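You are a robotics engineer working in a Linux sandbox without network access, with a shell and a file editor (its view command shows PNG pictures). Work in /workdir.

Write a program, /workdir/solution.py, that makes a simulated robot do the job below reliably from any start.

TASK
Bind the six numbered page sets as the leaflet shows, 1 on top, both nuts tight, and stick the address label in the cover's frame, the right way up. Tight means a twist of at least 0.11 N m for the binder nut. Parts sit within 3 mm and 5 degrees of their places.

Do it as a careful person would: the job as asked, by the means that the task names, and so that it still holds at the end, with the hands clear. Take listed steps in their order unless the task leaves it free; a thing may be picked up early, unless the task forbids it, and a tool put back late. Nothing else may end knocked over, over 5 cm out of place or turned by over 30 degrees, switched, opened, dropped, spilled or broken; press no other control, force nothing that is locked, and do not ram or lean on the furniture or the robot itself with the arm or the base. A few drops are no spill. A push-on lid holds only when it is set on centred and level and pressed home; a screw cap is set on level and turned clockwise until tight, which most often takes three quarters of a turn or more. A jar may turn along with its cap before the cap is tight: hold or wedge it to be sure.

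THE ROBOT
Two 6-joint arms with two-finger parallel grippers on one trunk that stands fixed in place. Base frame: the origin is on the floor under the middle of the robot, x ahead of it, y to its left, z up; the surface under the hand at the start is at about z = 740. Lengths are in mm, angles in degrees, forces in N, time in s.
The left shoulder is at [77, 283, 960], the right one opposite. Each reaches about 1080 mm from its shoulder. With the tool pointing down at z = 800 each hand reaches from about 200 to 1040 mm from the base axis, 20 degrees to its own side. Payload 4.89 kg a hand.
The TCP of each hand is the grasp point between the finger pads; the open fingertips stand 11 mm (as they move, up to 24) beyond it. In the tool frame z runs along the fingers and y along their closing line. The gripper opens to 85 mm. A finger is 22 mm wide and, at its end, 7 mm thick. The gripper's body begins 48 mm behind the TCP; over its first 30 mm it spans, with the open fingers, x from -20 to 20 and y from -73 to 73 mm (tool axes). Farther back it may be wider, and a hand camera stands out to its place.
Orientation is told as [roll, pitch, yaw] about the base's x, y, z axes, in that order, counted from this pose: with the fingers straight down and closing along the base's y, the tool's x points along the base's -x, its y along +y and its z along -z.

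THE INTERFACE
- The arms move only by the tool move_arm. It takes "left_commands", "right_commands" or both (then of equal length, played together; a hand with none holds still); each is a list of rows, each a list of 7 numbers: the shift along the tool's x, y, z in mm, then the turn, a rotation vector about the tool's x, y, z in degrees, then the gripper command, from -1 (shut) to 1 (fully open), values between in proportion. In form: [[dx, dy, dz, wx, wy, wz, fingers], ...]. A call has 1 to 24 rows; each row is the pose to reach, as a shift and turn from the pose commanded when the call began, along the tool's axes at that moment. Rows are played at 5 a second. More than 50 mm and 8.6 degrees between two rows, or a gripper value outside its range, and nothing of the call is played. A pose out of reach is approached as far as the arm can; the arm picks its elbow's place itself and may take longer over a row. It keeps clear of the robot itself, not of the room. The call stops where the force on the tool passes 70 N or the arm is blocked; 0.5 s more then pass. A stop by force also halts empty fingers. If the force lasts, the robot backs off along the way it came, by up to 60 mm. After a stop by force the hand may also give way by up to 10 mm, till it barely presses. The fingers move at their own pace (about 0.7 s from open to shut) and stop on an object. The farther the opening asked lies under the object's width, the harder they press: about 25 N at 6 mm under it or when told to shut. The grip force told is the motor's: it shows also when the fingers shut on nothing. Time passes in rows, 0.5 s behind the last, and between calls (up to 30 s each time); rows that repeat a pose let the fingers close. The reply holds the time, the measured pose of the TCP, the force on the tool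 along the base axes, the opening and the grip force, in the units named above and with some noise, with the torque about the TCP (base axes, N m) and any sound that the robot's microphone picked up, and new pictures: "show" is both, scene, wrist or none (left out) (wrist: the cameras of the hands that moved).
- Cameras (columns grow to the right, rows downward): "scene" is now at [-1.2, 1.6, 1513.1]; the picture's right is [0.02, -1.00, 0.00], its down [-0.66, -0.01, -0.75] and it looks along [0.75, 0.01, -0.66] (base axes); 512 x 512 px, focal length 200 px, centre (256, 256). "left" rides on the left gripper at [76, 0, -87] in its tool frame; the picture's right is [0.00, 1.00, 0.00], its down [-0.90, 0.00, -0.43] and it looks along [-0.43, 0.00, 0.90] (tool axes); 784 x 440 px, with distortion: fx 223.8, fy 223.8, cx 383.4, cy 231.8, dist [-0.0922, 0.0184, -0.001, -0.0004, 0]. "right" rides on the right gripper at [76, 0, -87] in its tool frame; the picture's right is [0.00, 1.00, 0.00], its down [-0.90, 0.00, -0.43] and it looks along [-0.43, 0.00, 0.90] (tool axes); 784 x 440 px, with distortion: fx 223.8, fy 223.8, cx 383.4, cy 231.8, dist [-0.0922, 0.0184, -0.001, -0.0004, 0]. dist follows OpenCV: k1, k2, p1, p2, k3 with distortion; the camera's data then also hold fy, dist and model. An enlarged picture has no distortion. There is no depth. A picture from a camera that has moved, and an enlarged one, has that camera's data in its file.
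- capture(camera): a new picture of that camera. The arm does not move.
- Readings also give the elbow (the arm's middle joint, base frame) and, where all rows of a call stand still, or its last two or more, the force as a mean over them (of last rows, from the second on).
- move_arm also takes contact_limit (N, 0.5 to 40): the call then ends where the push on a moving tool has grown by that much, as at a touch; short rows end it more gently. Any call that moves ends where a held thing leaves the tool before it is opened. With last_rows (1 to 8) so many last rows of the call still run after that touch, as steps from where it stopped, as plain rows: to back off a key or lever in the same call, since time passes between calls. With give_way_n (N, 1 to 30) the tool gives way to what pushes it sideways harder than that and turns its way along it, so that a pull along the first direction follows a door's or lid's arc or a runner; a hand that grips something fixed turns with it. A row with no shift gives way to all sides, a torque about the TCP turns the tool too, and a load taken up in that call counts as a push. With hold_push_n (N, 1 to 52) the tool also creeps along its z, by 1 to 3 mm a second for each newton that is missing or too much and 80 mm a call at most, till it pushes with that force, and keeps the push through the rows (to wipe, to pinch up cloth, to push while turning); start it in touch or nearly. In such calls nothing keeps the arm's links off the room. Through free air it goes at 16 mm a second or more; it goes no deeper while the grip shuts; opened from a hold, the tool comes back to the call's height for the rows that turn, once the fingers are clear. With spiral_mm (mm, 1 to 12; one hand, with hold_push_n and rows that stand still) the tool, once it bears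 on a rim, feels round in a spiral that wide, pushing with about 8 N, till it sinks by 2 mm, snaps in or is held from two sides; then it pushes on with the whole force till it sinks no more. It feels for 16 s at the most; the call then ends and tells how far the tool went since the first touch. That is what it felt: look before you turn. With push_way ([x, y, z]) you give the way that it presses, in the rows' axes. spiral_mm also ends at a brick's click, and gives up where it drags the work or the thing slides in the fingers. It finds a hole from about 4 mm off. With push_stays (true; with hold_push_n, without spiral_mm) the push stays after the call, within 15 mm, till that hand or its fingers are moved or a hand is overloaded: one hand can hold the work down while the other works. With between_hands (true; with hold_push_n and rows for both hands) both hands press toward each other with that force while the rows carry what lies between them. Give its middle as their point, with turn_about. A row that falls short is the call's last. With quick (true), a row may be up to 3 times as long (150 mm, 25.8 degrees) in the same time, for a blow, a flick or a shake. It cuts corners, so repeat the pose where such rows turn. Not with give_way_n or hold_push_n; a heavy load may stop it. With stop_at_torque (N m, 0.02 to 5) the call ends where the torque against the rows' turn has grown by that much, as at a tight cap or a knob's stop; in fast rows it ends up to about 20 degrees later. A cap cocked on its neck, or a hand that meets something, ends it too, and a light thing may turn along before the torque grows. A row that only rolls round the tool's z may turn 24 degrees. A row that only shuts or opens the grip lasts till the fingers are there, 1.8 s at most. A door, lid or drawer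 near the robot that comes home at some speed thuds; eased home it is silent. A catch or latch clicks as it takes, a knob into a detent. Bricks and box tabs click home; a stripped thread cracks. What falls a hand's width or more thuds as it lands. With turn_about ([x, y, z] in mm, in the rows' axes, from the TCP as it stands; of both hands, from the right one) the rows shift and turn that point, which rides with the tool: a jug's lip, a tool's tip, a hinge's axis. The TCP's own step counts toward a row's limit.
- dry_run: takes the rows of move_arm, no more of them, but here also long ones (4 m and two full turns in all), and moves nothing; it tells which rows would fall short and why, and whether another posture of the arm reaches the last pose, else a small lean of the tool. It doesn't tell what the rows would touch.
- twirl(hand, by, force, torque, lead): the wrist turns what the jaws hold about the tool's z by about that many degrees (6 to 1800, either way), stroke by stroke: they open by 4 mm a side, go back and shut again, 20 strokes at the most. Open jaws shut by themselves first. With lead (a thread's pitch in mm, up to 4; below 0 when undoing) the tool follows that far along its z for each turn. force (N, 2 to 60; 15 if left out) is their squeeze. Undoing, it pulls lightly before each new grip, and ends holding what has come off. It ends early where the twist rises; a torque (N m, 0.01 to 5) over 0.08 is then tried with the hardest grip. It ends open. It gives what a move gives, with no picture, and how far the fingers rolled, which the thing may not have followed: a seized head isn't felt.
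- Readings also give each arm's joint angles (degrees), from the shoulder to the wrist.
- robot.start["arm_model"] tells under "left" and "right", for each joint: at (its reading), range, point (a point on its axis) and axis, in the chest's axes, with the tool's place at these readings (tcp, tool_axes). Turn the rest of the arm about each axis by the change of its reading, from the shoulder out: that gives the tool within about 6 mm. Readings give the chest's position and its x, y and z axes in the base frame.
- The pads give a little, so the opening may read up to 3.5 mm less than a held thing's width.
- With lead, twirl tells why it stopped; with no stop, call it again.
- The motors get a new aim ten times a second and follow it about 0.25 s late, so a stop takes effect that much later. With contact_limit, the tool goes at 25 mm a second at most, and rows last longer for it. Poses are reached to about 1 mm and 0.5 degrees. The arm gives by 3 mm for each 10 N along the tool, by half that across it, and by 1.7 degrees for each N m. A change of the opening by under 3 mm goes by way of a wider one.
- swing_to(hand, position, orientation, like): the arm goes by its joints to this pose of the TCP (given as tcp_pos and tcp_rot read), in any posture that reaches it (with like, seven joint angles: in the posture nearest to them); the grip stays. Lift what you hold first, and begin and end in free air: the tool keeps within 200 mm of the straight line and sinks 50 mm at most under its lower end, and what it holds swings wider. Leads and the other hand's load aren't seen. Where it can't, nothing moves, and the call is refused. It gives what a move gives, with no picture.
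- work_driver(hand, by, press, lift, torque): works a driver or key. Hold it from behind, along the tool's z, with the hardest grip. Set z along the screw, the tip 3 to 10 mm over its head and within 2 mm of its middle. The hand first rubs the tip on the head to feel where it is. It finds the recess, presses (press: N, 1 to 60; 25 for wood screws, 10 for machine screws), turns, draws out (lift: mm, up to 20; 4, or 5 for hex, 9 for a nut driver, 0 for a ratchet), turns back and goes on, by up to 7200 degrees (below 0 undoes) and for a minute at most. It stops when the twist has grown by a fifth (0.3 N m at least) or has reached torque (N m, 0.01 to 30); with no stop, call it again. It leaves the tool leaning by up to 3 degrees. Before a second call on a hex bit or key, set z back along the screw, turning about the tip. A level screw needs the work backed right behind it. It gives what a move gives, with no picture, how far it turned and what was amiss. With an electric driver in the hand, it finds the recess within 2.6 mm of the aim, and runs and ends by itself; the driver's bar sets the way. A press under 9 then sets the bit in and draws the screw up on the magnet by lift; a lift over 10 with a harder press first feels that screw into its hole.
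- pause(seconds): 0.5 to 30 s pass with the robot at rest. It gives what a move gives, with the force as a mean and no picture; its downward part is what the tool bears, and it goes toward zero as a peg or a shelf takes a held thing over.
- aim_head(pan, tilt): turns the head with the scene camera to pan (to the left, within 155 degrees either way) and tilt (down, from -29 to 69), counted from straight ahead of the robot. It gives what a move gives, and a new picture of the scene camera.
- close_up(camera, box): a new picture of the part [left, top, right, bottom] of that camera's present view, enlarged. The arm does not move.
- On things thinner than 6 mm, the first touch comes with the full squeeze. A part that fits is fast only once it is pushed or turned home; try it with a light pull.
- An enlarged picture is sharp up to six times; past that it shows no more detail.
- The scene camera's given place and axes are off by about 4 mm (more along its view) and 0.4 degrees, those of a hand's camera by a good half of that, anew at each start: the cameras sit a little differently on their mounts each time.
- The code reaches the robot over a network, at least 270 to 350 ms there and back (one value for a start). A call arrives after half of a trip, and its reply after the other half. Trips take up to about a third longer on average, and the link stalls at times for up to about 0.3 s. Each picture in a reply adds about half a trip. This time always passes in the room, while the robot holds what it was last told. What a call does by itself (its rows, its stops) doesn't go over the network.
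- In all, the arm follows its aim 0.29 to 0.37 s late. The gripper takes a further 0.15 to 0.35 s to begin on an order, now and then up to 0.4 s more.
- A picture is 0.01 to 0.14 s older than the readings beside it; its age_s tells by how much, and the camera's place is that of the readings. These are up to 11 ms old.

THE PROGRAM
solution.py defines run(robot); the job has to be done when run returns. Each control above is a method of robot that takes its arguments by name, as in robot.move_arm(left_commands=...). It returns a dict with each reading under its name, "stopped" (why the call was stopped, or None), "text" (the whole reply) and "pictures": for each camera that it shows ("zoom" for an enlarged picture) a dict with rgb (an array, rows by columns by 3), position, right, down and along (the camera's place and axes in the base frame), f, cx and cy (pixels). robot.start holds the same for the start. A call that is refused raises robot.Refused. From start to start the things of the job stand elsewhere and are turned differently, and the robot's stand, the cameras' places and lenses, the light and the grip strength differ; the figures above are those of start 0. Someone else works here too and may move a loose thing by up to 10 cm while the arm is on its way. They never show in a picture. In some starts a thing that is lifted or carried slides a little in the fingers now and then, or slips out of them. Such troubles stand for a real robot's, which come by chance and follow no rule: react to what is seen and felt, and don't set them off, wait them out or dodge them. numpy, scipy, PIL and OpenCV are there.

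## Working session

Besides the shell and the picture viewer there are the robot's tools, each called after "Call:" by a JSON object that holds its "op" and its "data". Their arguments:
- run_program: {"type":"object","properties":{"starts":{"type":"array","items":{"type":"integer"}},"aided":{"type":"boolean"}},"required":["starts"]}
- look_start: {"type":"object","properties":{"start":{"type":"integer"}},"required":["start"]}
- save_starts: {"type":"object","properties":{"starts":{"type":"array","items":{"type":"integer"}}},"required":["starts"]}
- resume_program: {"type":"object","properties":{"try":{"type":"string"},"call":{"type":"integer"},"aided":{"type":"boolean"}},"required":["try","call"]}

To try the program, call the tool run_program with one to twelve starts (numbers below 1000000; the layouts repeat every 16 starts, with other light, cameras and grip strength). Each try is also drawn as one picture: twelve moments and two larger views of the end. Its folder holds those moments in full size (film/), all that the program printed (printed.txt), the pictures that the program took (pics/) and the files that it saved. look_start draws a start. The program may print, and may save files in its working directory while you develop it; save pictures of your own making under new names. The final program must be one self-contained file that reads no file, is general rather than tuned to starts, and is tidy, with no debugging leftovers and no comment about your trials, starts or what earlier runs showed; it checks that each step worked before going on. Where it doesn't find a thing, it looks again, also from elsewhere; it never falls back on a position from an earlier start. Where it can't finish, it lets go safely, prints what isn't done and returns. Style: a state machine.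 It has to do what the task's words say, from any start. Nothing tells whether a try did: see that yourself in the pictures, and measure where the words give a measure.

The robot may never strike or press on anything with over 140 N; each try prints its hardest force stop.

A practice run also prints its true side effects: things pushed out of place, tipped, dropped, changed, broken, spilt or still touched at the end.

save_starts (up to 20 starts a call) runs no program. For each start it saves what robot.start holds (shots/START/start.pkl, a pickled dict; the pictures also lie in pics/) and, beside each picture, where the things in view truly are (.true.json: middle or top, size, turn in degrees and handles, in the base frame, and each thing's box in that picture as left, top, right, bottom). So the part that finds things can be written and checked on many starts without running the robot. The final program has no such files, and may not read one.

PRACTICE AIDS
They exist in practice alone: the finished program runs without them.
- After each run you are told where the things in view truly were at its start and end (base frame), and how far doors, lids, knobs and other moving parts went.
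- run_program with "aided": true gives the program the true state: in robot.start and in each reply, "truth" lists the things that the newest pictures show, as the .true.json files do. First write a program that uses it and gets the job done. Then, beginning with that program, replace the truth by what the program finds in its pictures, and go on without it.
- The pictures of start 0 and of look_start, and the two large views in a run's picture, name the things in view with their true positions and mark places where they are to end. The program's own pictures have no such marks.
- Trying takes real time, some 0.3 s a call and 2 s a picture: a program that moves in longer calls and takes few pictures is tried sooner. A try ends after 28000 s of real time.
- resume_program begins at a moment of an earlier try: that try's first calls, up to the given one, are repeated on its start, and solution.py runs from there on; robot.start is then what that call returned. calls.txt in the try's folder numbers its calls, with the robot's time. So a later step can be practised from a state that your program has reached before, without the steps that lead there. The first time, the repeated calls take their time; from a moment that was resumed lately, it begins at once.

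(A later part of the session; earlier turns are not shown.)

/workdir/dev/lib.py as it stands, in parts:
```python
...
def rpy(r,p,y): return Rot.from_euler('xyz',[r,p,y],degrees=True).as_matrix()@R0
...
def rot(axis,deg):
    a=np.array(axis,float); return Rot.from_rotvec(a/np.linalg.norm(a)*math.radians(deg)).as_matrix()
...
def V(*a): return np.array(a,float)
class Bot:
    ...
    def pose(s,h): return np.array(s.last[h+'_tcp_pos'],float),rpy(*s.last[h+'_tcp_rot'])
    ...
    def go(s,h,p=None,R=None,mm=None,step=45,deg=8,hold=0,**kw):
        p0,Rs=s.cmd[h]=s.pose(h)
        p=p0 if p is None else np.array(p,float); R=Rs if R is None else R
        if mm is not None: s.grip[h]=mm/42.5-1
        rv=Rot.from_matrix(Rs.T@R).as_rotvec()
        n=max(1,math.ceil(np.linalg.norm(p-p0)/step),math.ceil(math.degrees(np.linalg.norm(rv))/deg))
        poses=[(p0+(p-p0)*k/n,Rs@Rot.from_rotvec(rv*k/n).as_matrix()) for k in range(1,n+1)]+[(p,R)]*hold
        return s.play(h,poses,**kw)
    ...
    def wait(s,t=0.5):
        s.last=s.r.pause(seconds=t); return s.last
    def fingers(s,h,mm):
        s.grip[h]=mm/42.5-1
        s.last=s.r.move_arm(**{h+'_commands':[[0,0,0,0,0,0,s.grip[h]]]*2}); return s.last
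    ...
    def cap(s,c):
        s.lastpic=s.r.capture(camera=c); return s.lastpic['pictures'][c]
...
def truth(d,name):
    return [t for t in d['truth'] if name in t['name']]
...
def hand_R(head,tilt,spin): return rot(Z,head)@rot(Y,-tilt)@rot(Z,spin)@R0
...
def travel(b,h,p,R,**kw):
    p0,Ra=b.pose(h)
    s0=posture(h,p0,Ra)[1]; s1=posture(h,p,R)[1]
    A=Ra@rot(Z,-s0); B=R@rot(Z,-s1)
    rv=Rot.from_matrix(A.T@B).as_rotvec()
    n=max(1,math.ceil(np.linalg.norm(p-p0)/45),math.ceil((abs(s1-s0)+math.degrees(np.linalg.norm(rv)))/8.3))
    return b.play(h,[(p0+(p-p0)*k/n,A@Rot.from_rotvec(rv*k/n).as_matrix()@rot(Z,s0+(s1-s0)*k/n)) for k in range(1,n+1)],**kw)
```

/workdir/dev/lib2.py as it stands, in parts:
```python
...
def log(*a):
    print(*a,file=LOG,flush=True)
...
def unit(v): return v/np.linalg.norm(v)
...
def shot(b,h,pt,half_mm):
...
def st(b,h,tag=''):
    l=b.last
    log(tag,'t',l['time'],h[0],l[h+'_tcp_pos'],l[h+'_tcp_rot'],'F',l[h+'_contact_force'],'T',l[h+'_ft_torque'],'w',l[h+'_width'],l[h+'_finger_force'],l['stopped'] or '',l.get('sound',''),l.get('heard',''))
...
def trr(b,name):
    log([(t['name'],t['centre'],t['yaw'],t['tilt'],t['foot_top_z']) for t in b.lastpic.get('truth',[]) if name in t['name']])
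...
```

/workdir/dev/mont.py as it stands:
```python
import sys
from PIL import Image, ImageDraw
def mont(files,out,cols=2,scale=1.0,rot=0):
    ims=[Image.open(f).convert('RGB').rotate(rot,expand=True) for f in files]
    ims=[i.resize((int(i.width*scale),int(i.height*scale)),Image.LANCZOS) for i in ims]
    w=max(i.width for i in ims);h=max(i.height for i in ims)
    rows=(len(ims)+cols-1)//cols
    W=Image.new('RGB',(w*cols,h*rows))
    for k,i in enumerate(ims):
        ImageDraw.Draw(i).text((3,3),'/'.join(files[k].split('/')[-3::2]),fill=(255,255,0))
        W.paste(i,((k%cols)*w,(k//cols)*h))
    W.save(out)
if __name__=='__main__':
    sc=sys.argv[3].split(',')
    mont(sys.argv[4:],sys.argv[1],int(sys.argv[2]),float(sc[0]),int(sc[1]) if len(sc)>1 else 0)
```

```bash
cd /workdir; for s in 3 2 6 12; do cat runs/014_start$s/log.txt | paste -s -d'\n ' | sed "s/'address label', //; s/'label feeder', //; s/  */ /g"| cut -c1-250; done
```

```text
level
at t 18.0 r [826.8, -394.0, 827.0] [-71.9, 0.3, 95.8] F [0.0, 1.1, -0.2] T [0.01, -0.01, 0.0] w 24.5 0.1 [([869.0, -389.0, 815.0], -84.0, 0, [815.0, 816.0]), ([918.0, -384.0, 777.0], -84.0, 0, [740.0, 815.0])]
shut t 20.4 r [826.6, -394.2, 826.2] [-71.7, 0.1, 95.8] F [-2.1, -0.2, 1.0] T [0.06, 0.17, 0.0] w 0.3 14.7 [([869.0, -389.0, 819.0], -84.0, 0, [815.0, 823.0]), ([918.0, -384.0, 777.0], -84.0, 0, [740.0, 815.0])]
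2 t 22.1 r [826.5, -394.2, 826.2] [-71.7, 0.1, 95.8] F [1.8, 2.6, -0.2] T [0.06, 0.15, -0.1] w 0.3 14.8 [([869.0, -389.0, 819.0], -84.0, 0, [815.0, 823.0]), ([918.0, -384.0, 777.0], -84.0, 0, [740.0, 815.0])]
4 t 23.9 r [826.1, -394.3, 826.0] [-72.0, 0.1, 95.9] F [12.3, 3.3, 0.1] T [0.16, 0.08, 0.0] w 0.3 14.9 [([869.0, -389.0, 819.0], -84.0, 0, [815.0, 823.0]), ([918.0, -384.0, 777.0], -84.0, 0, [740.0, 815.0])]
7 t 25.9 r [818.5, -397.3, 826.9] [-71.5, 0.2, 96.0] F [9.6, 2.2, -0.2] T [-0.11, 0.05, 0.1] w 0.3 14.8 [([863.0, -391.0, 819.0], -83.0, 0, [815.0, 823.0]), ([911.0, -385.0, 777.0], -83.0, 0, [740.0, 815.0])]
10 t 27.5 r [816.1, -396.4, 826.6] [-71.7, 0.3, 95.3] F [8.5, -1.6, 0.4] T [0.0, 0.04, 0.03] w 0.3 14.4 [([861.0, -391.0, 819.0], -84.0, 0, [815.0, 823.0]), ([909.0, -385.0, 777.0], -84.0, 0, [740.0, 815.0])]
15 t 29.3 r [812.6, -395.2, 826.4] [-72.0, 0.0, 95.5] F [10.1, -2.0, -0.2] T [-0.04, -0.07, -0.14] w 0.3 14.4 [([857.0, -390.0, 819.0], -84.0, 0, [815.0, 823.0]), ([906.0, -385.0, 777.0], -84.0, 0, [740.0, 815.0])]
20 t 31.1 r [807.0, -395.4, 826.5] [-71.9, -0.2, 96.2] F [11.0, 0.9, 0.2] T [0.12, -0.09, -0.08] w 0.3 14.8 [([853.0, -390.0, 819.0], -85.0, 0, [815.0, 823.0]), ([901.0, -386.0, 777.0], -85.0, 0, [740.0, 815.0])]
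30 t 33.4 r [796.1, -396.2, 827.0] [-71.7, -0.1, 96.1] F [9.7, 1.9, -0.4] T [0.31, -0.09, -0.01] w 0.6 15.1 [([843.0, -391.0, 819.0], -86.0, 0, [815.0, 822.0]), ([892.0, -388.0, 777.0], -86.0, 0, [740.0, 815.0])]
50 t 36.2 r [777.3, -400.1, 826.8] [-71.9, 0.0, 95.7] F [12.4, 2.9, 0.2] T [0.25, -0.14, -0.08] w 0.6 15.2 [([825.0, -395.0, 818.0], -87.0, 0, [815.0, 822.0]), ([874.0, -392.0, 777.0], -87.0, 0, [740.0, 815.0])]
axis
at t 15.0 r [809.3, -328.6, 825.3] [-72.0, -0.2, 85.9] F [-1.1, 0.7, 0.5] T [0.0, 0.0, 0.0] w 23.6 0.2 [([855.0, -332.0, 815.0], -94.0, 0, [815.0, 816.0]), ([904.0, -336.0, 777.0], -94.0, 0, [740.0, 815.0])]
shut t 17.7 r [810.5, -328.8, 826.3] [-72.3, -0.1, 85.9] F [1.6, -0.6, 1.8] T [-0.02, -0.08, -0.02] w 0.4 16.4 [([855.0, -332.0, 819.0], -94.0, 0, [815.0, 822.0]), ([904.0, -336.0, 777.0], -94.0, 0, [740.0, 815.0])]
2 t 19.4 r [810.4, -328.8, 826.3] [-72.3, -0.1, 85.9] F [9.6, -1.4, 0.9] T [-0.08, -0.12, -0.07] w 0.4 17.3 [([855.0, -332.0, 819.0], -94.0, 0, [815.0, 822.0]), ([904.0, -336.0, 777.0], -94.0, 0, [740.0, 815.0])]
4 t 21.4 r [809.2, -328.5, 826.1] [-72.3, -0.1, 85.9] F [16.4, -1.1, -1.0] T [-0.05, -0.18, 0.02] w 0.4 16.8 [([854.0, -332.0, 819.0], -94.0, 1, [815.0, 822.0]), ([904.0, -336.0, 778.0], -94.0, 1, [740.0, 816.0])]
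peel
at t 14.8 r [767.5, -343.2, 824.7] [-72.0, -0.1, 85.6] F [-0.5, 0.2, -0.4] T [-0.01, 0.0, -0.01] w 24.2 0.0 [([810.0, -345.0, 815.0], -94.0, 0, [815.0, 816.0]), ([858.0, -349.0, 777.0], -94.0, 0, [740.0, 815.0])]
shut t 17.0 r [767.7, -342.8, 825.3] [-72.2, 0.0, 85.6] F [1.4, 0.6, 2.3] T [-0.05, -0.05, -0.03] w 0.5 28.7 [([810.0, -345.0, 819.0], -94.0, 0, [815.0, 823.0]), ([858.0, -349.0, 777.0], -94.0, 0, [740.0, 815.0])]
tilt 50 t 19.6 r [773.7, -343.4, 836.4] [-49.6, 0.0, 86.0] F [1.4, -2.8, -1.8] T [0.19, 0.0, 0.0] w 0.5 28.6 [([810.0, -345.0, 823.0], -94.0, 0, [815.0, 831.0]), ([858.0, -349.0, 777.0], -94.0, 0, [740.0, 815.0])]
tilt 30 t 22.1 r [781.6, -344.1, 843.7] [-30.1, 0.1, 85.7] F [4.8, -7.1, -2.9] T [-0.05, -0.06, -0.33] w 0.5 27.9 [([809.0, -345.0, 825.0], -95.0, 0, [815.0, 835.0]), ([858.0, -349.0, 777.0], -95.0, 0, [740.0, 815.0])]
tilt 10 t 24.6 r [792.1, -344.6, 848.0] [-9.8, 0.1, 85.8] F [0.0, -8.6, -3.5] T [-0.29, 0.01, -0.49] w 1.0 28.1 [([809.0, -345.0, 827.0], -95.0, 0, [815.0, 838.0]), ([858.0, -349.0, 777.0], -95.0, 0, [740.0, 815.0])]
2 t 26.2 r [791.7, -343.0, 848.2] [-9.4, 0.2, 85.4] F [-1.4, -5.4, -9.4] T [-0.01, 0.08, -0.6] w 1.0 28.3 [([809.0, -343.0, 827.0], -95.0, 0, [815.0, 838.0]), ([857.0, -348.0, 778.0], -95.0, 0, [740.0, 815.0])]
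4 t 28.1 r [793.0, -342.9, 850.9] [-10.2, -0.1, 85.8] F [1.9, -4.0, -11.8] T [-0.18, 0.0, -0.64] w 1.0 28.4 [([810.0, -343.0, 829.0], -96.0, 1, [817.0, 841.0]), ([858.0, -348.0, 779.0], -96.0, 1, [740.0, 818.0])]
7 t 29.9 r [791.5, -342.4, 855.2] [-10.4, -0.4, 86.2] F [4.4, -2.7, -14.3] T [0.03, -0.11, -0.65] w 1.0 28.6 [([809.0, -343.0, 832.0], -95.0, 3, [819.0, 845.0]), ([856.0, -346.0, 781.0], -95.0, 3, [740.0, 822.0])]
10 t 31.7 r [791.6, -343.3, 857.5] [-10.2, -0.4, 86.4] F [6.7, -1.9, -15.5] T [0.26, -0.15, -0.47] w 1.0 28.8 [([809.0, -343.0, 834.0], -94.0, 4, [821.0, 847.0]), ([855.0, -347.0, 782.0], -94.0, 4, [740.0, 824.0])]
peel2
at t 14.7 r [831.5, -253.2, 826.0] [-72.2, 0.2, 91.1] F [-0.9, 0.1, 0.5] T [0.01, -0.04, 0.02] w 23.5 0.0 [([876.0, -253.0, 815.0], -89.0, 0, [815.0, 816.0]), ([925.0, -252.0, 777.0], -89.0, 0, [740.0, 815.0])]
shut t 17.4 r [832.0, -254.8, 826.2] [-72.2, 0.2, 90.4] F [-2.3, 1.7, 0.0] T [-0.07, 0.07, -0.12] w 0.5 34.0 [([876.0, -253.0, 819.0], -89.0, 0, [815.0, 823.0]), ([925.0, -252.0, 777.0], -89.0, 0, [740.0, 815.0])]
tilt 45 t 20.5 r [840.3, -254.9, 840.2] [-44.8, 0.3, 90.9] F [-5.0, -6.3, 3.4] T [-0.1, 0.02, -0.1] w 0.5 34.4 [([876.0, -253.0, 823.0], -89.0, 0, [815.0, 832.0]), ([925.0, -252.0, 777.0], -89.0, 0, [740.0, 815.0])]
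2 t 22.3 r [840.2, -254.9, 840.1] [-44.9, 0.1, 90.8] F [-1.4, -11.7, 2.7] T [-0.16, 0.05, -0.2] w 0.5 34.5 [([876.0, -253.0, 823.0], -89.0, 0, [815.0, 832.0]), ([925.0, -252.0, 777.0], -89.0, 0, [740.0, 815.0])]
4 t 24.4 r [839.9, -254.4, 840.0] [-45.1, 0.1, 90.8] F [3.8, -10.4, -1.6] T [-0.15, -0.13, -0.33] w 0.5 34.0 [([876.0, -252.0, 823.0], -89.0, 0, [815.0, 832.0]), ([925.0, -251.0, 777.0], -89.0, 0, [740.0, 815.0])]
7 t 26.7 r [836.8, -251.4, 840.4] [-44.6, -0.4, 90.6] F [7.8, -4.9, -10.5] T [-0.06, 0.04, -0.62] w 0.6 35.0 [([873.0, -249.0, 823.0], -90.0, 0, [815.0, 832.0]), ([922.0, -250.0, 777.0], -91.0, 0, [740.0, 815.0])]
10 t 28.9 r [832.0, -252.3, 843.7] [-44.5, -0.7, 91.7] F [4.8, -0.2, -13.6] T [0.25, 0.18, -0.34] w 0.6 34.1 [([868.0, -249.0, 826.0], -90.0, 2, [817.0, 835.0]), ([916.0, -249.0, 779.0], -90.0, 2, [740.0, 818.0])]
15 t 31.1 r [830.4, -252.5, 849.8] [-45.3, -0.5, 91.5] F [4.0, 1.4, -13.1] T [0.61, 0.22, -0.06] w 0.6 34.2 [([866.0, -250.0, 831.0], -90.0, 5, [821.0, 842.0]), ([912.0, -250.0, 782.0], -90.0, 5, [740.0, 824.0])]
20 t 33.1 r [825.7, -253.6, 854.0] [-44.9, 0.0, 91.2] F [5.7, 2.3, -14.1] T [0.65, 0.27, -0.08] w 0.6 34.2 [([862.0, -251.0, 835.0], -90.0, 7, [824.0, 846.0]), ([906.0, -251.0, 784.0], -90.0, 7, [740.0, 829.0])]
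30 t 35.7 r [819.8, -254.5, 860.0] [-44.9, 0.2, 90.7] F [4.2, 0.6, -15.1] T [0.46, 0.29, -0.32] w 0.6 33.6 [([855.0, -252.0, 840.0], -90.0, 10, [827.0, 852.0]), ([897.0, -253.0, 787.0], -90.0, 10, [740.0, 835.0])]
50 t 38.7 r [805.1, -254.4, 874.4] [-44.8, 0.4, 90.5] F [3.4, -0.2, -15.1] T [0.36, 0.24, -0.32] w 0.6 34.4 [([840.0, -253.0, 850.0], -90.0, 18, [835.0, 866.0]), ([875.0, -253.0, 794.0], -90.0, 18, [740.0, 848.0])]
```

```bash
cd /workdir; ls runs/014_start6/pics runs/002_start3/pics runs/003_start3/pics| tr '\n' ' '; python3 dev/mont.py /tmp/m.png 4 0.85,-90 $(ls runs/014_start6/pics/*zoom.png | sed -n '2p;4p;5p;9p')
```

```text
runs/002_start3/pics: 000_left.json 000_left.png 000_right.json 000_right.png 000_scene.json 000_scene.png 001_zoom.json 001_zoom.png 002_zoom.json 002_zoom.png 003_zoom.json 003_zoom.png 004_zoom.json 004_zoom.png  runs/003_start3/pics: 000_left.json 000_left.png 000_right.json 000_right.png 000_scene.json 000_scene.png 002_right.json 002_right.png 003_zoom.json 003_zoom.png 006_right.json 006_right.png 007_zoom.json 007_zoom.png 009_right.json 009_right.png 012_right.json 012_right.png 013_zoom.json 013_zoom.png 015_right.json 015_right.png 016_zoom.json 016_zoom.png 022_right.json 022_right.png 023_zoom.json 023_zoom.png 026_right.json 026_right.png 027_zoom.json 027_zoom.png  runs/014_start6/pics: 000_left.json 000_left.png 000_right.json 000_right.png 000_scene.json 000_scene.png 008_zoom.json 008_zoom.png 011_zoom.json 011_zoom.png 013_zoom.json 013_zoom.png 015_zoom.json 015_zoom.png 018_zoom.json 018_zoom.png 020_zoom.json 020_zoom.png 023_zoom.json 023_zoom.png 025_zoom.json 025_zoom.png 027_zoom.json 027_zoom.png 
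```

View /tmp/m.png

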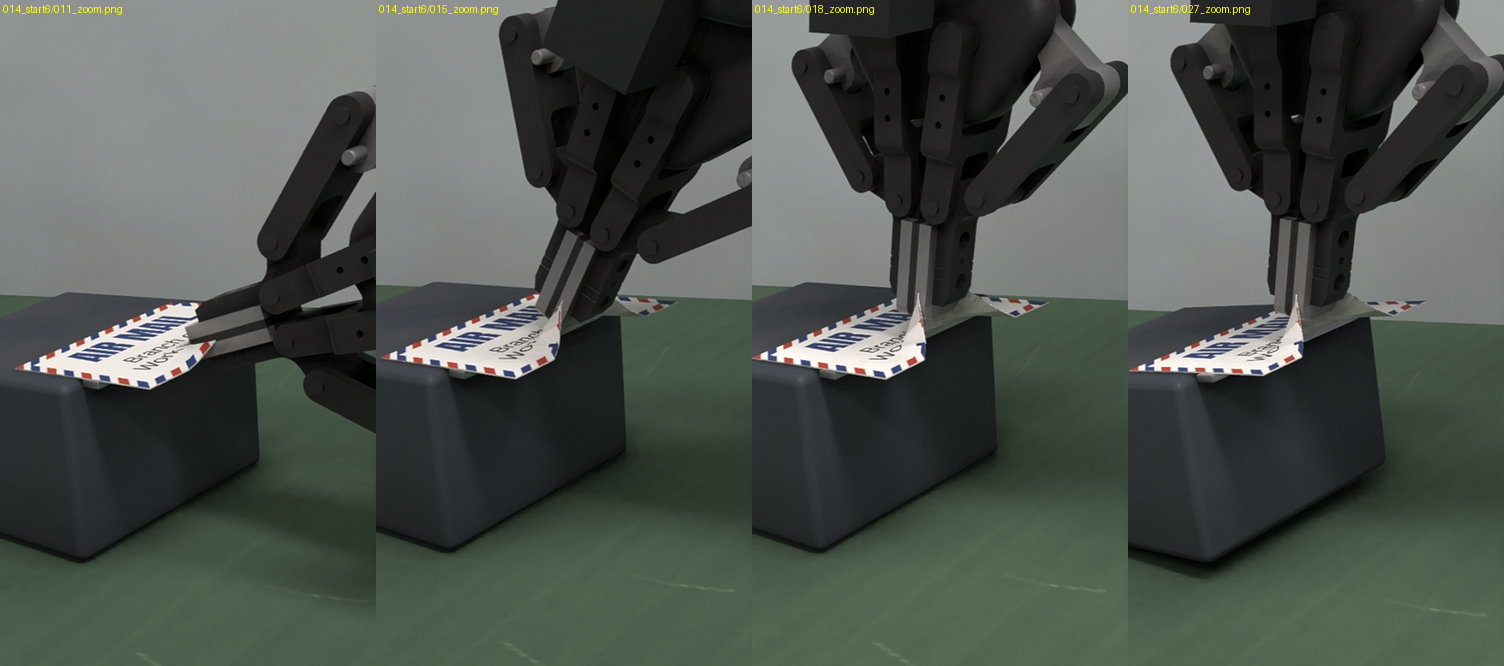

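```bash
cd /workdir; python3 dev/mont.py /tmp/m.png 3 0.45 runs/002_start3/pics/*zoom.png runs/003_start3/pics/*zoom.png
```

```text
(no output)
```

View /tmp/m.png

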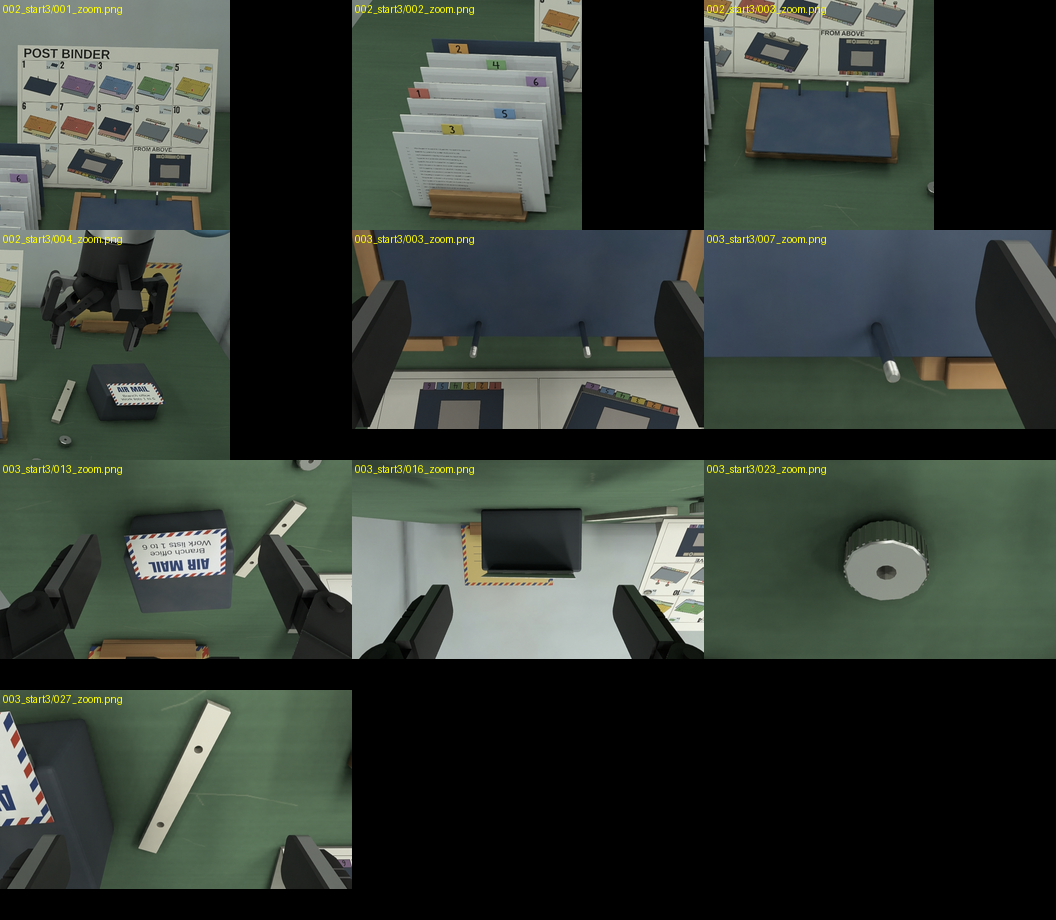

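```bash
cd /workdir; cat > dev/e12.py <<'EOF'
def run(robot):
    b=Bot(robot); h='right'
    b.go(h,V(550,-300,1100),rpy(0,0,0)); b.cap('scene')
    t=truth(b.lastpic,'address')[0]
    C=V(*t['centre']); yaw=t['yaw']+90
    var={724:'up',771:'out',743:'corner',751:'jerk',786:'side',810:'diag'}[int(C[0])]; log(var)
    u=rot(Z,yaw)@X; v=rot(Z,yaw)@Y
    E=C-34*u+V(0,0,0.3)+(38*v if var=='corner' else 0)
    R=hand_R(-65,65,90); p=V(C[0]-150,C[1]+380,900)
    travel(b,'left',p+V(0,0,100),R); b.go('left',p,R)
    def see(tag):
        st(b,h,tag); q,Q=b.pose(h); shot(b,'left',q+40*Q[:,2],50); trr(b,'label')
    b.grip[h]=24/42.5-1
    R=hand_R(yaw,90,90)
    G=E+(20-24)*u
    travel(b,h,G-60*u+V(0,0,100),R); b.go(h,G-35*u,R); b.go(h,G,R,step=10); see('at')
    b.fingers(h,0); b.wait(2); see('shut')
    G,R=b.pose(h)
    d={'up':Z,'corner':Z,'out':-u,'jerk':Z,'side':v,'diag':unit(Z+u)}[var]
    if var=='jerk':
        b.go(h,G+d*25,R,step=50); see('jerk'); return
    for k in (3,6,10,20):
        b.go(h,G+d*k,R,step=3); see(str(k))
        if np.linalg.norm(b.last[h+'_contact_force'])>20: break
EOF
cat dev/lib.py dev/lib2.py dev/e12.py > solution.py
```

```text
(no output)
```

Call:
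{"op": "run_program", "data": {"starts": [14,7,10,11,13,6], "aided": true}}

```text
start 14: the program ran to its end; ended at 32 s after 19 calls; force stops 0; side effects: none; picture: runs/015_start14/film.png
truly, at the start (base frame, mm): red page set middle [805.0, 190.0, 839.0], turned -90.0 degrees; orange page set middle [907.0, 190.0, 851.0], turned -90.0 degrees; yellow page set middle [737.0, 190.0, 831.0], turned -90.0 degrees; green page set middle [873.0, 190.0, 847.0], turned -90.0 degrees; blue page set middle [771.0, 190.0, 835.0], turned -90.0 degrees; purple page set middle [839.0, 190.0, 843.0], turned -90.0 degrees; front cover middle [941.0, 190.0, 846.0], turned -90.0 degrees; address label middle [724.0, -498.0, 815.0], turned -78.0 degrees; clamp bar middle [945.0, -340.0, 744.0], turned 67.0 degrees; binder nut middle [702.0, -345.0, 746.0], turned 89.0 degrees; binder nut middle [807.0, -263.0, 746.0], turned -93.0 degrees; post binder middle [860.0, -100.0, 818.0], turned -90.0 degrees
truly, at the end (base frame, mm): red page set middle [805.0, 190.0, 839.0], turned -90.0 degrees; orange page set middle [907.0, 190.0, 851.0], turned -90.0 degrees; yellow page set middle [737.0, 190.0, 831.0], turned -90.0 degrees; green page set middle [873.0, 190.0, 847.0], turned -90.0 degrees; blue page set middle [771.0, 190.0, 835.0], turned -90.0 degrees; purple page set middle [839.0, 190.0, 843.0], turned -90.0 degrees; front cover middle [941.0, 190.0, 846.0], turned -90.0 degrees; address label middle [724.0, -498.0, 815.0], turned -78.0 degrees; clamp bar middle [945.0, -340.0, 744.0], turned 67.0 degrees; binder nut middle [702.0, -345.0, 746.0], turned 89.0 degrees; binder nut middle [807.0, -263.0, 746.0], turned -93.0 degrees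; label feeder middle [772.0, -487.0, 777.0], turned -78.0 degrees; post binder middle [860.0, -100.0, 818.0], turned -90.0 degrees

start 7: the program ran to its end; ended at 33 s after 19 calls; force stops 0; side effects: pb label is still touched; picture: runs/015_start7/film.png
truly, at the start (base frame, mm): red page set middle [755.0, 340.0, 839.0], turned -90.0 degrees; orange page set middle [857.0, 340.0, 851.0], turned -90.0 degrees; yellow page set middle [687.0, 340.0, 831.0], turned -90.0 degrees; green page set middle [823.0, 340.0, 847.0], turned -90.0 degrees; blue page set middle [721.0, 340.0, 835.0], turned -90.0 degrees; purple page set middle [789.0, 340.0, 843.0], turned -90.0 degrees; front cover middle [891.0, 340.0, 846.0], turned -90.0 degrees; address label middle [771.0, -290.0, 815.0], turned -98.0 degrees; clamp bar middle [705.0, 33.0, 744.0], turned 58.0 degrees; binder nut middle [778.0, -123.0, 746.0], turned 94.0 degrees; binder nut middle [726.0, -78.0, 746.0], turned -35.0 degrees; post binder middle [810.0, 50.0, 818.0], turned -90.0 degrees
truly, at the end (base frame, mm): red page set middle [755.0, 340.0, 839.0], turned -90.0 degrees; orange page set middle [857.0, 340.0, 851.0], turned -90.0 degrees; yellow page set middle [687.0, 340.0, 831.0], turned -90.0 degrees; green page set middle [823.0, 340.0, 847.0], turned -90.0 degrees; blue page set middle [721.0, 340.0, 835.0], turned -90.0 degrees; purple page set middle [789.0, 340.0, 843.0], turned -90.0 degrees; front cover middle [891.0, 340.0, 846.0], turned -90.0 degrees; address label middle [752.0, -288.0, 815.0], turned -98.0 degrees; clamp bar middle [705.0, 33.0, 744.0], turned 58.0 degrees; binder nut middle [778.0, -123.0, 746.0], turned 94.0 degrees;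 binder nut middle [726.0, -78.0, 746.0], turned -35.0 degrees; label feeder middle [800.0, -295.0, 777.0], turned -98.0 degrees; post binder middle [810.0, 50.0, 818.0], turned -90.0 degrees; leaflet middle [1032.0, -91.0, 873.0], turned -96.0 degrees

start 10: the program ran to its end; ended at 30 s after 19 calls; force stops 0; side effects: pb label is still touched; picture: runs/015_start10/film.png
truly, at the start (base frame, mm): red page set middle [755.0, 90.0, 839.0], turned -90.0 degrees; orange page set middle [857.0, 90.0, 851.0], turned -90.0 degrees; yellow page set middle [687.0, 90.0, 831.0], turned -90.0 degrees; green page set middle [823.0, 90.0, 847.0], turned -90.0 degrees; blue page set middle [721.0, 90.0, 835.0], turned -90.0 degrees; purple page set middle [789.0, 90.0, 843.0], turned -90.0 degrees; front cover middle [891.0, 90.0, 846.0], turned -90.0 degrees; address label middle [743.0, -595.0, 815.0], turned -75.0 degrees; clamp bar middle [931.0, -78.0, 744.0], turned 104.0 degrees; binder nut middle [843.0, -450.0, 746.0], turned -95.0 degrees; binder nut middle [765.0, -377.0, 746.0], turned 75.0 degrees; post binder middle [810.0, -200.0, 818.0], turned -90.0 degrees
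truly, at the end (base frame, mm): red page set middle [755.0, 90.0, 839.0], turned -90.0 degrees; orange page set middle [857.0, 90.0, 851.0], turned -90.0 degrees; yellow page set middle [687.0, 90.0, 831.0], turned -90.0 degrees; green page set middle [823.0, 90.0, 847.0], turned -90.0 degrees; blue page set middle [721.0, 90.0, 835.0], turned -90.0 degrees; purple page set middle [789.0, 90.0, 843.0], turned -90.0 degrees; front cover middle [891.0, 90.0, 846.0], turned -90.0 degrees; address label middle [742.0, -595.0, 827.0], turned -76.0 degrees; clamp bar middle [931.0, -78.0, 744.0], turned 104.0 degrees; binder nut middle [843.0, -450.0, 746.0], turned -95.0 degrees; binder nut middle [765.0, -377.0, 746.0], turned 75.0 degrees; label feeder middle [790.0, -582.0, 777.0], turned -74.0 degrees; post binder middle [810.0, -200.0, 818.0], turned -90.0 degrees

start 11: the program ran to its end; ended at 24 s after 13 calls; force stops 0; side effects: pb label is still touched; picture: runs/015_start11/film.png
truly, at the start (base frame, mm): red page set middle [805.0, 240.0, 839.0], turned -90.0 degrees; orange page set middle [907.0, 240.0, 851.0], turned -90.0 degrees; yellow page set middle [737.0, 240.0, 831.0], turned -90.0 degrees; green page set middle [873.0, 240.0, 847.0], turned -90.0 degrees; blue page set middle [771.0, 240.0, 835.0], turned -90.0 degrees; purple page set middle [839.0, 240.0, 843.0], turned -90.0 degrees; front cover middle [941.0, 240.0, 846.0], turned -90.0 degrees; address label middle [751.0, -423.0, 815.0], turned -68.0 degrees; clamp bar middle [940.0, -258.0, 744.0], turned -20.0 degrees; binder nut middle [722.0, -148.0, 746.0], turned -34.0 degrees; binder nut middle [788.0, -271.0, 746.0], turned 89.0 degrees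; post binder middle [860.0, -50.0, 818.0], turned -90.0 degrees
truly, at the end (base frame, mm): red page set middle [805.0, 240.0, 839.0], turned -90.0 degrees; orange page set middle [907.0, 240.0, 851.0], turned -90.0 degrees; yellow page set middle [737.0, 240.0, 831.0], turned -90.0 degrees; green page set middle [873.0, 240.0, 847.0], turned -90.0 degrees; blue page set middle [771.0, 240.0, 835.0], turned -90.0 degrees; purple page set middle [839.0, 240.0, 843.0], turned -90.0 degrees; front cover middle [941.0, 240.0, 846.0], turned -90.0 degrees; address label middle [753.0, -420.0, 832.0], turned -68.0 degrees; clamp bar middle [940.0, -258.0, 744.0], turned -20.0 degrees; binder nut middle [722.0, -148.0, 746.0], turned -34.0 degrees; binder nut middle [788.0, -271.0, 746.0], turned 89.0 degrees; label feeder middle [793.0, -405.0, 787.0], turned -68.0 degrees; post binder middle [860.0, -50.0, 818.0], turned -90.0 degrees

start 13: the program ran to its end; ended at 32 s after 19 calls; force stops 0; side effects: pb label is still touched; picture: runs/015_start13/film.png
truly, at the start (base frame, mm): red page set middle [755.0, 290.0, 839.0], turned -90.0 degrees; orange page set middle [857.0, 290.0, 851.0], turned -90.0 degrees; yellow page set middle [687.0, 290.0, 831.0], turned -90.0 degrees; green page set middle [823.0, 290.0, 847.0], turned -90.0 degrees; blue page set middle [721.0, 290.0, 835.0], turned -90.0 degrees; purple page set middle [789.0, 290.0, 843.0], turned -90.0 degrees; front cover middle [891.0, 290.0, 846.0], turned -90.0 degrees; address label middle [786.0, -387.0, 815.0], turned -98.0 degrees; clamp bar middle [656.0, -106.0, 744.0], turned -123.0 degrees; binder nut middle [846.0, -174.0, 746.0], turned -74.0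 degrees; binder nut middle [850.0, -261.0, 746.0], turned -40.0 degrees; post binder middle [810.0, 0.0, 818.0], turned -90.0 degrees
truly, at the end (base frame, mm): red page set middle [755.0, 290.0, 839.0], turned -90.0 degrees; orange page set middle [857.0, 290.0, 851.0], turned -90.0 degrees; yellow page set middle [687.0, 290.0, 831.0], turned -90.0 degrees; green page set middle [823.0, 290.0, 847.0], turned -90.0 degrees; blue page set middle [721.0, 290.0, 835.0], turned -90.0 degrees; purple page set middle [789.0, 290.0, 843.0], turned -90.0 degrees; front cover middle [891.0, 290.0, 846.0], turned -90.0 degrees; address label middle [788.0, -369.0, 815.0], turned -105.0 degrees; clamp bar middle [656.0, -106.0, 744.0], turned -123.0 degrees; binder nut middle [850.0, -261.0, 746.0], turned -40.0 degrees; label feeder middle [835.0, -382.0, 777.0], turned -105.0 degrees; post binder middle [810.0, 0.0, 818.0], turned -90.0 degrees

start 6: the program ran to its end; ended at 30 s after 19 calls; force stops 0; side effects: pb label is still touched; picture: runs/015_start6/film.png
truly, at the start (base frame, mm): red page set middle [755.0, 340.0, 839.0], turned -90.0 degrees; orange page set middle [857.0, 340.0, 851.0], turned -90.0 degrees; yellow page set middle [687.0, 340.0, 831.0], turned -90.0 degrees; green page set middle [823.0, 340.0, 847.0], turned -90.0 degrees; blue page set middle [721.0, 340.0, 835.0], turned -90.0 degrees; purple page set middle [789.0, 340.0, 843.0], turned -90.0 degrees; front cover middle [891.0, 340.0, 846.0], turned -90.0 degrees; address label middle [810.0, -345.0, 815.0], turned -94.0 degrees; clamp bar middle [864.0, -174.0, 744.0], turned 7.0 degrees; binder nut middle [826.0, -108.0, 746.0], turned -107.0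 degrees; binder nut middle [849.0, -242.0, 746.0], turned -44.0 degrees; label feeder middle [858.0, -349.0, 777.0], turned -94.0 degrees; post binder middle [810.0, 50.0, 818.0], turned -90.0 degrees
truly, at the end (base frame, mm): red page set middle [755.0, 340.0, 839.0], turned -90.0 degrees; orange page set middle [857.0, 340.0, 851.0], turned -90.0 degrees; yellow page set middle [687.0, 340.0, 831.0], turned -90.0 degrees; green page set middle [823.0, 340.0, 847.0], turned -90.0 degrees; blue page set middle [721.0, 340.0, 835.0], turned -90.0 degrees; purple page set middle [789.0, 340.0, 843.0], turned -90.0 degrees; front cover middle [891.0, 340.0, 846.0], turned -90.0 degrees; address label middle [825.0, -347.0, 826.0], turned -95.0 degrees; clamp bar middle [864.0, -174.0, 744.0], turned 7.0 degrees; binder nut middle [849.0, -242.0, 746.0], turned -44.0 degrees; label feeder middle [870.0, -350.0, 784.0], turned -95.0 degrees; post binder middle [810.0, 50.0, 818.0], turned -90.0 degrees; leaflet middle [1105.0, 98.0, 873.0], turned -106.0 degrees
```

```bash
cd /workdir; for s in 14 7 10 11 13 6; do cat runs/015_start$s/log.txt | paste -s -d'\n ' | sed "s/'address label', //; s/'label feeder', //; s/  */ /g; s/\.0\b//g"| cut -c1-250; done
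```

```text
up
at t 18 r [687.1, -506.2, 816.7] [-89.9, 0.1, 102] F [0.2, 0.3, -0.4] T [0.04, -0.01, 0.01] w 23.5 0.1 [([724, -498, 805], -78, 0, [793, 816]), ([772, -487, 777], -78, 0, [740, 815])]
shut t 23.2 r [687.1, -506.3, 816.9] [-89.9, 0.1, 101.9] F [0.3, 0.1, 0.1] T [-0.04, 0.01, -0.03] w 0 26.5 [([724, -498, 807], -78, 0, [797, 816]), ([772, -487, 777], -78, 0, [740, 815])]
3 t 25.7 r [686.9, -506.1, 820] [-89.9, 0.1, 101.9] F [-0.2, 0.9, -0.7] T [-0.02, -0.02, 0.01] w 0 26.5 [([724, -498, 809], -78, 0, [802, 816]), ([772, -487, 777], -78, 0, [740, 815])]
6 t 27.4 r [686.9, -506.3, 822.8] [-89.9, 0.1, 101.9] F [0.8, -0.6, -0.4] T [-0.02, 0, 0.01] w 0 26.4 [([724, -498, 811], -78, 0, [807, 816]), ([772, -487, 777], -78, 0, [740, 815])]
10 t 29.2 r [687, -506.3, 826] [-89.9, 0.1, 101.9] F [-0.6, -0.7, 0.3] T [0.01, 0.03, -0.03] w 0 26.5 [([724, -498, 814], -78, 0, [811, 816]), ([772, -487, 777], -78, 0, [740, 815])]
20 t 31.5 r [687.4, -507.5, 838.2] [-89.9, 0.1, 102] F [-0.2, -0.8, -1.1] T [0, 0.01, -0.01] w 0 26.5 [([724, -498, 815], -78, 0, [815, 816]), ([772, -487, 777], -78, 0, [740, 815])]
out
at t 18.4 r [732.8, -283.5, 813.2] [-89.9, 0, 82.2] F [-0.9, -0.4, -0.2] T [0.01, 0.01, -0.06] w 24 0.1 [([771, -290, 815], -98, 0, [815, 816]), ([820, -297, 777], -98, 0, [740, 815])]
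shut t 24 r [732.4, -283.8, 815.3] [-90.3, 0, 82.2] F [-1.8, -0.7, 5.1] T [-0.02, -0.1, -0.16] w 0.6 19.5 [([771, -290, 815], -98, 0, [815, 816]), ([820, -297, 777], -98, 0, [740, 815])]
3 t 25.9 r [732.5, -283.7, 815.4] [-90.3, 0, 82.2] F [8.5, 1.1, 4.2] T [-0.01, -0.11, -0.03] w 0.6 19.8 [([771, -290, 815], -98, 0, [815, 816]), ([820, -297, 777], -98, 0, [740, 815])]
6 t 28.1 r [728.1, -283.1, 814.8] [-90.2, 0, 82.2] F [15.1, 0.2, 4.2] T [0.01, -0.12, 0.06] w 0.6 19.9 [([767, -289, 815], -98, 3, [813, 818]), ([817, -296, 780], -98, 3, [740, 821])]
10 t 30.2 r [721.7, -282.8, 815.4] [-90.2, 0, 82.3] F [7.6, -1.1, 4.7] T [-0.06, -0.08, 0.07] w 0.6 19.6 [([761, -289, 815], -98, 0, [815, 816]), ([809, -296, 777], -98, 0, [740, 815])]
20 t 32.6 r [713.2, -281, 814.9] [-90.4, 0, 82.1] F [13.9, -3, 1.9] T [0, -0.05, 0.02] w 0.6 19.8 [([752, -287, 815], -98, 2, [814, 817]), ([802, -295, 779], -98, 2, [740, 819])]
corner
at t 16.9 r [697, -567.4, 815.9] [-90, 0, 105.2] F [0, 0.5, 0.6] T [0.04, -0.03, -0.02] w 24 0.1 [([743, -595, 815], -75, 0, [815, 816]), ([790, -582, 777], -75, 0, [740, 815])]
shut t 22.2 r [696.7, -567.4, 815.7] [-89.9, 0, 105.2] F [-1, 0.6, 0.5] T [0.01, 0.05, 0.04] w 0.6 14.9 [([743, -595, 815], -75, 0, [815, 816]), ([790, -582, 777], -75, 0, [740, 815])]
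3 t 23.8 r [696.7, -567.1, 816.4] [-89.4, -0.4, 105.1] F [1, -1.6, -9.1] T [0.14, 0.3, 0.07] w 0.8 14.8 [([743, -595, 816], -75, 0, [815, 817]), ([791, -582, 778], -75, 0, [740, 815])]
6 t 25.7 r [696.6, -568, 824.4] [-90.4, 0.2, 105.1] F [-0.1, 0.6, -0.7] T [0, 0, 0.01] w 0.4 14.7 [([743, -596, 820], -75, 7, [815, 826]), ([790, -582, 777], -74, 0, [740, 815])]
10 t 27.3 r [696.8, -567, 825.1] [-90.3, 0.1, 105.1] F [0.7, -0.3, 0.2] T [0.01, 0, 0.01] w 0.4 14.4 [([743, -595, 821], -75, 7, [815, 827]), ([790, -582, 777], -74, 0, [740, 815])]
20 t 29.5 r [696.5, -567.6, 835.9] [-89.9, -0.2, 105.1] F [0.2, 0.7, 0.9] T [-0.07, -0.01, 0] w 0.4 14.6 [([742, -595, 827], -76, 14, [815, 839]), ([790, -582, 777], -74, 0, [740, 815])]
jerk
at t 16.9 r [713.8, -437.1, 815] [-90.1, -0.1, 112.3] F [0.1, 0.2, 1.1] T [0, 0.03, 0.01] w 23.3 0 [([751, -423, 815], -68, 0, [815, 816]), ([797, -404, 777], -68, 0, [740, 815])]
shut t 22.2 r [714.1, -437.5, 815.5] [-90, 0.1, 112.1] F [0.3, -2.8, 0.5] T [0.08, 0.02, 0.11] w 0.5 14.4 [([751, -423, 815], -68, 0, [815, 816]), ([797, -404, 777], -68, 0, [740, 815])]
jerk t 23.8 r [716.5, -434.7, 834.4] [-89, -0.1, 112] F [5.2, 1.8, -14.6] T [-0.28, 0.35, 0.1] w 0.5 14.7 [([753, -420, 832], -68, 9, [826, 837]), ([793, -404, 787], -68, 9, [740, 833])]
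side
at t 17.1 r [748.3, -380.9, 816.4] [-90.1, 0, 81.7] F [-0.7, 0, 0.7] T [-0.01, 0, 0] w 24.3 0 [([786, -387, 815], -98, 0, [815, 816]), ([834, -394, 777], -98, 0, [740, 815])]
shut t 22.5 r [748, -381.2, 815.8] [-89.7, 0, 81.7] F [-2, -0.6, -0.6] T [0, 0.09, 0.2] w 0.5 35.2 [([786, -387, 816], -98, 0, [815, 816]), ([834, -394, 777], -98, 0, [740, 815])]
3 t 24.5 r [748, -381, 815.8] [-89.7, 0, 81.6] F [-3.8, -6.1, 0] T [0.03, 0.14, 0.08] w 0.5 35.6 [([786, -387, 816], -98, 0, [815, 816]), ([834, -394, 777], -98, 0, [740, 815])]
6 t 26.5 r [747.8, -376.4, 815.8] [-89.8, 0, 80.7] F [-8.6, -8.1, -0.7] T [0, 0.14, -0.5] w 0.5 34.4 [([785, -383, 815], -100, 0, [815, 816]), ([833, -392, 777], -100, 0, [740, 815])]
10 t 28.5 r [748.7, -369.9, 816] [-89.6, 0, 81.8] F [-6.5, -5.6, 0.5] T [0.06, 0.14, -0.44] w 0.5 35.5 [([786, -377, 815], -102, 0, [815, 816]), ([834, -387, 777], -102, 0, [740, 815])]
20 t 30.8 r [751.1, -361.6, 815.8] [-89.6, 0, 81.8] F [-6.4, -5.2, -0.2] T [0.01, 0.19, -0.5] w 0.5 35.2 [([788, -369, 815], -105, 0, [815, 816]), ([835, -382, 777], -105, 0, [740, 815])]
diag
at t 16.6 r [772.7, -341.6, 814.4] [-89.6, 0, 85.8] F [0.3, 0.5, -0.3] T [0, 0.01, 0.01] w 24.3 0.1 [([810, -345, 815], -94, 0, [815, 816]), ([858, -349, 777], -94, 0, [740, 815])]
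shut t 21.8 r [772.6, -341.9, 815.5] [-89.8, 0, 85.8] F [0.8, 1.1, 2.6] T [-0.02, -0.08, 0.26] w 0.5 28.3 [([810, -345, 815], -94, 0, [815, 816]), ([858, -349, 777], -94, 0, [740, 815])]
3 t 23.6 r [772.6, -341.9, 815.7] [-89.4, 0, 85.9] F [-5, 1, -1.8] T [0.03, 0.07, 0.34] w 0.5 28.3 [([810, -345, 816], -94, 0, [815, 816]), ([858, -349, 777], -94, 0, [740, 815])]
6 t 25.4 r [775.2, -342, 820.1] [-89.6, 0, 85.9] F [-8.5, 0.6, -3.7] T [-0.01, 0.12, 0] w 0.5 28.3 [([812, -346, 819], -94, 2, [818, 821]), ([860, -349, 780], -94, 2, [740, 819])]
10 t 27.2 r [778.2, -342.3, 823.8] [-90.1, -0.1, 85.9] F [-11.7, 2.6, -1.4] T [-0.03, -0.01, -0.03] w 0.5 28.1 [([815, -346, 823], -94, 4, [820, 825]), ([861, -349, 782], -94, 4, [740, 823])]
20 t 29.4 r [788.4, -342.9, 827.9] [-89.6, 0, 85.6] F [-9.4, 2.9, -2.9] T [-0.01, 0.06, -0.04] w 0.5 28.3 [([825, -347, 826], -95, 6, [823, 830]), ([870, -350, 784], -95, 6, [740, 827])]
```

```bash
cd /workdir; python3 dev/mont.py /tmp/m.png 6 0.58,-90 $(ls runs/015_start10/pics/*zoom.png) $(ls runs/015_start14/pics/*zoom.png)
```

```text
(no output)
```

View /tmp/m.png

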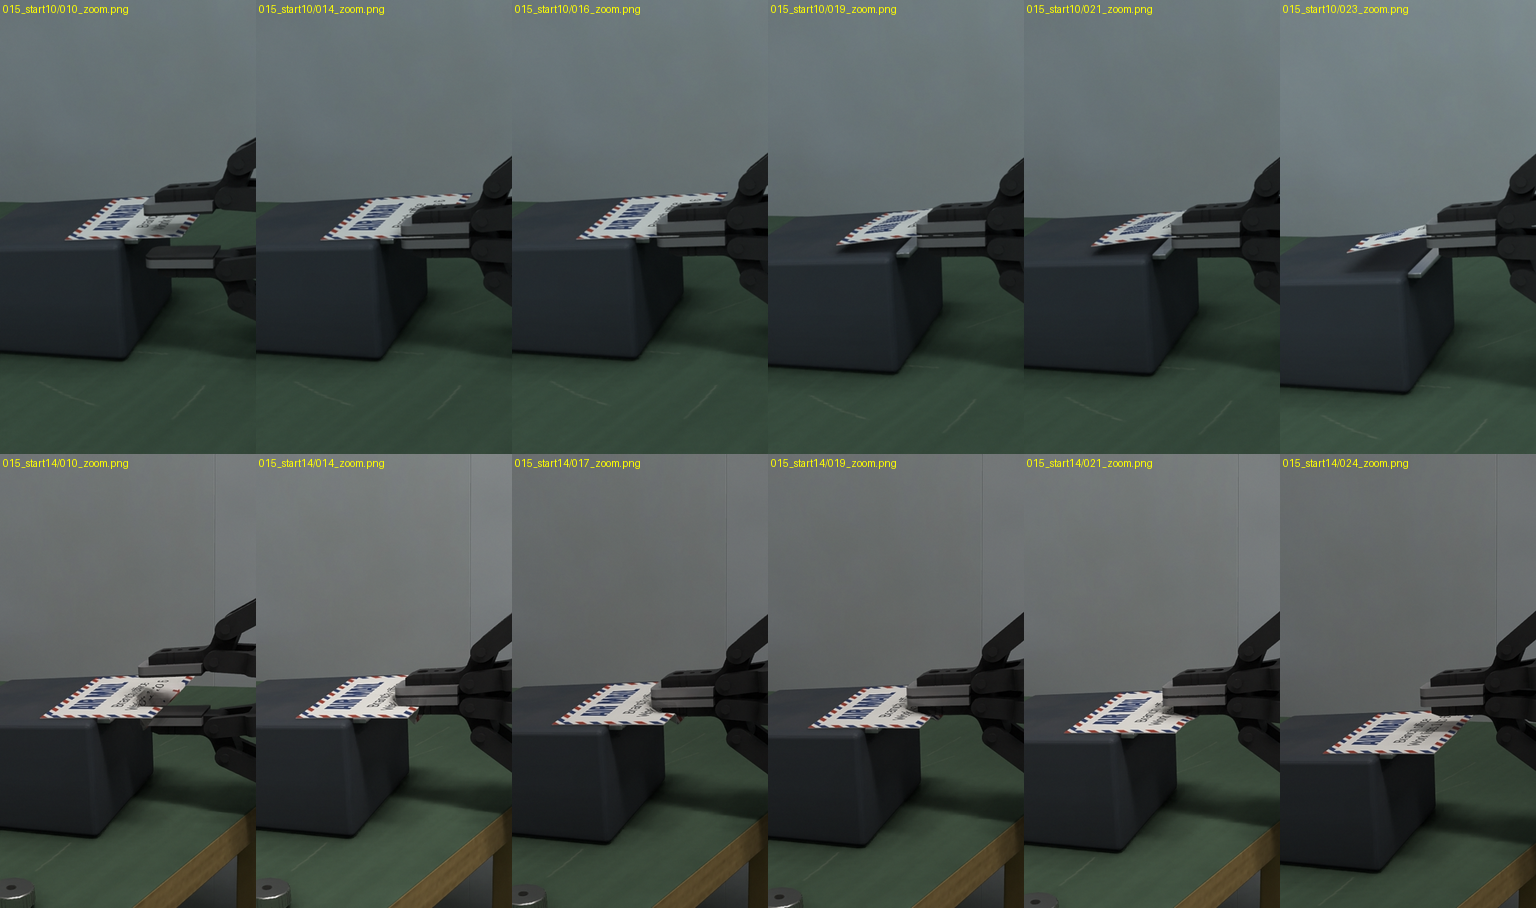

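```bash
cd /workdir; cat > dev/e12.py <<'EOF'
def run(robot):
    b=Bot(robot); h='right'
    b.go(h,V(550,-300,1100),rpy(0,0,0)); b.cap('scene')
    t=truth(b.lastpic,'address')[0]
    C=V(*t['centre']); yaw=t['yaw']+90
    off,tilt={771:(38,90),751:(-38,90),786:(20,90),810:(38,72)}[int(C[0])]; log(off,tilt)
    u=rot(Z,yaw)@X; v=rot(Z,yaw)@Y
    H=C-11.3*u+V(0,0,0.3)+off*v
    R=hand_R(-65,65,90); p=V(C[0]-100,C[1]+380,930)
    travel(b,'left',p+V(0,0,100),R); b.go('left',p,R)
    def see(tag):
        st(b,h,tag); q,Q=b.pose(h); shot(b,'left',q+40*Q[:,2]-off*v,50); trr(b,'label')
    b.grip[h]=24/42.5-1
    R=hand_R(yaw,tilt,90)
    G=H-(24+(4 if tilt==90 else 7))*R[:,2]
    travel(b,h,G-70*u+V(0,0,100),R); b.go(h,G-40*u,R); b.go(h,G,R,step=10); see('at')
    b.fingers(h,0)
    G,R=b.pose(h)
    for k in (6,12,25,45,80):
        b.go(h,G+Z*k-np.sign(off)*v*k*k/200,R,step=3); see(str(k))
        if np.linalg.norm(b.last[h+'_contact_force'])>12 and k>6: return
    b.wait(2); see('wait')
EOF
cat dev/lib.py dev/lib2.py dev/e12.py > solution.py
```

```text
(no output)
```

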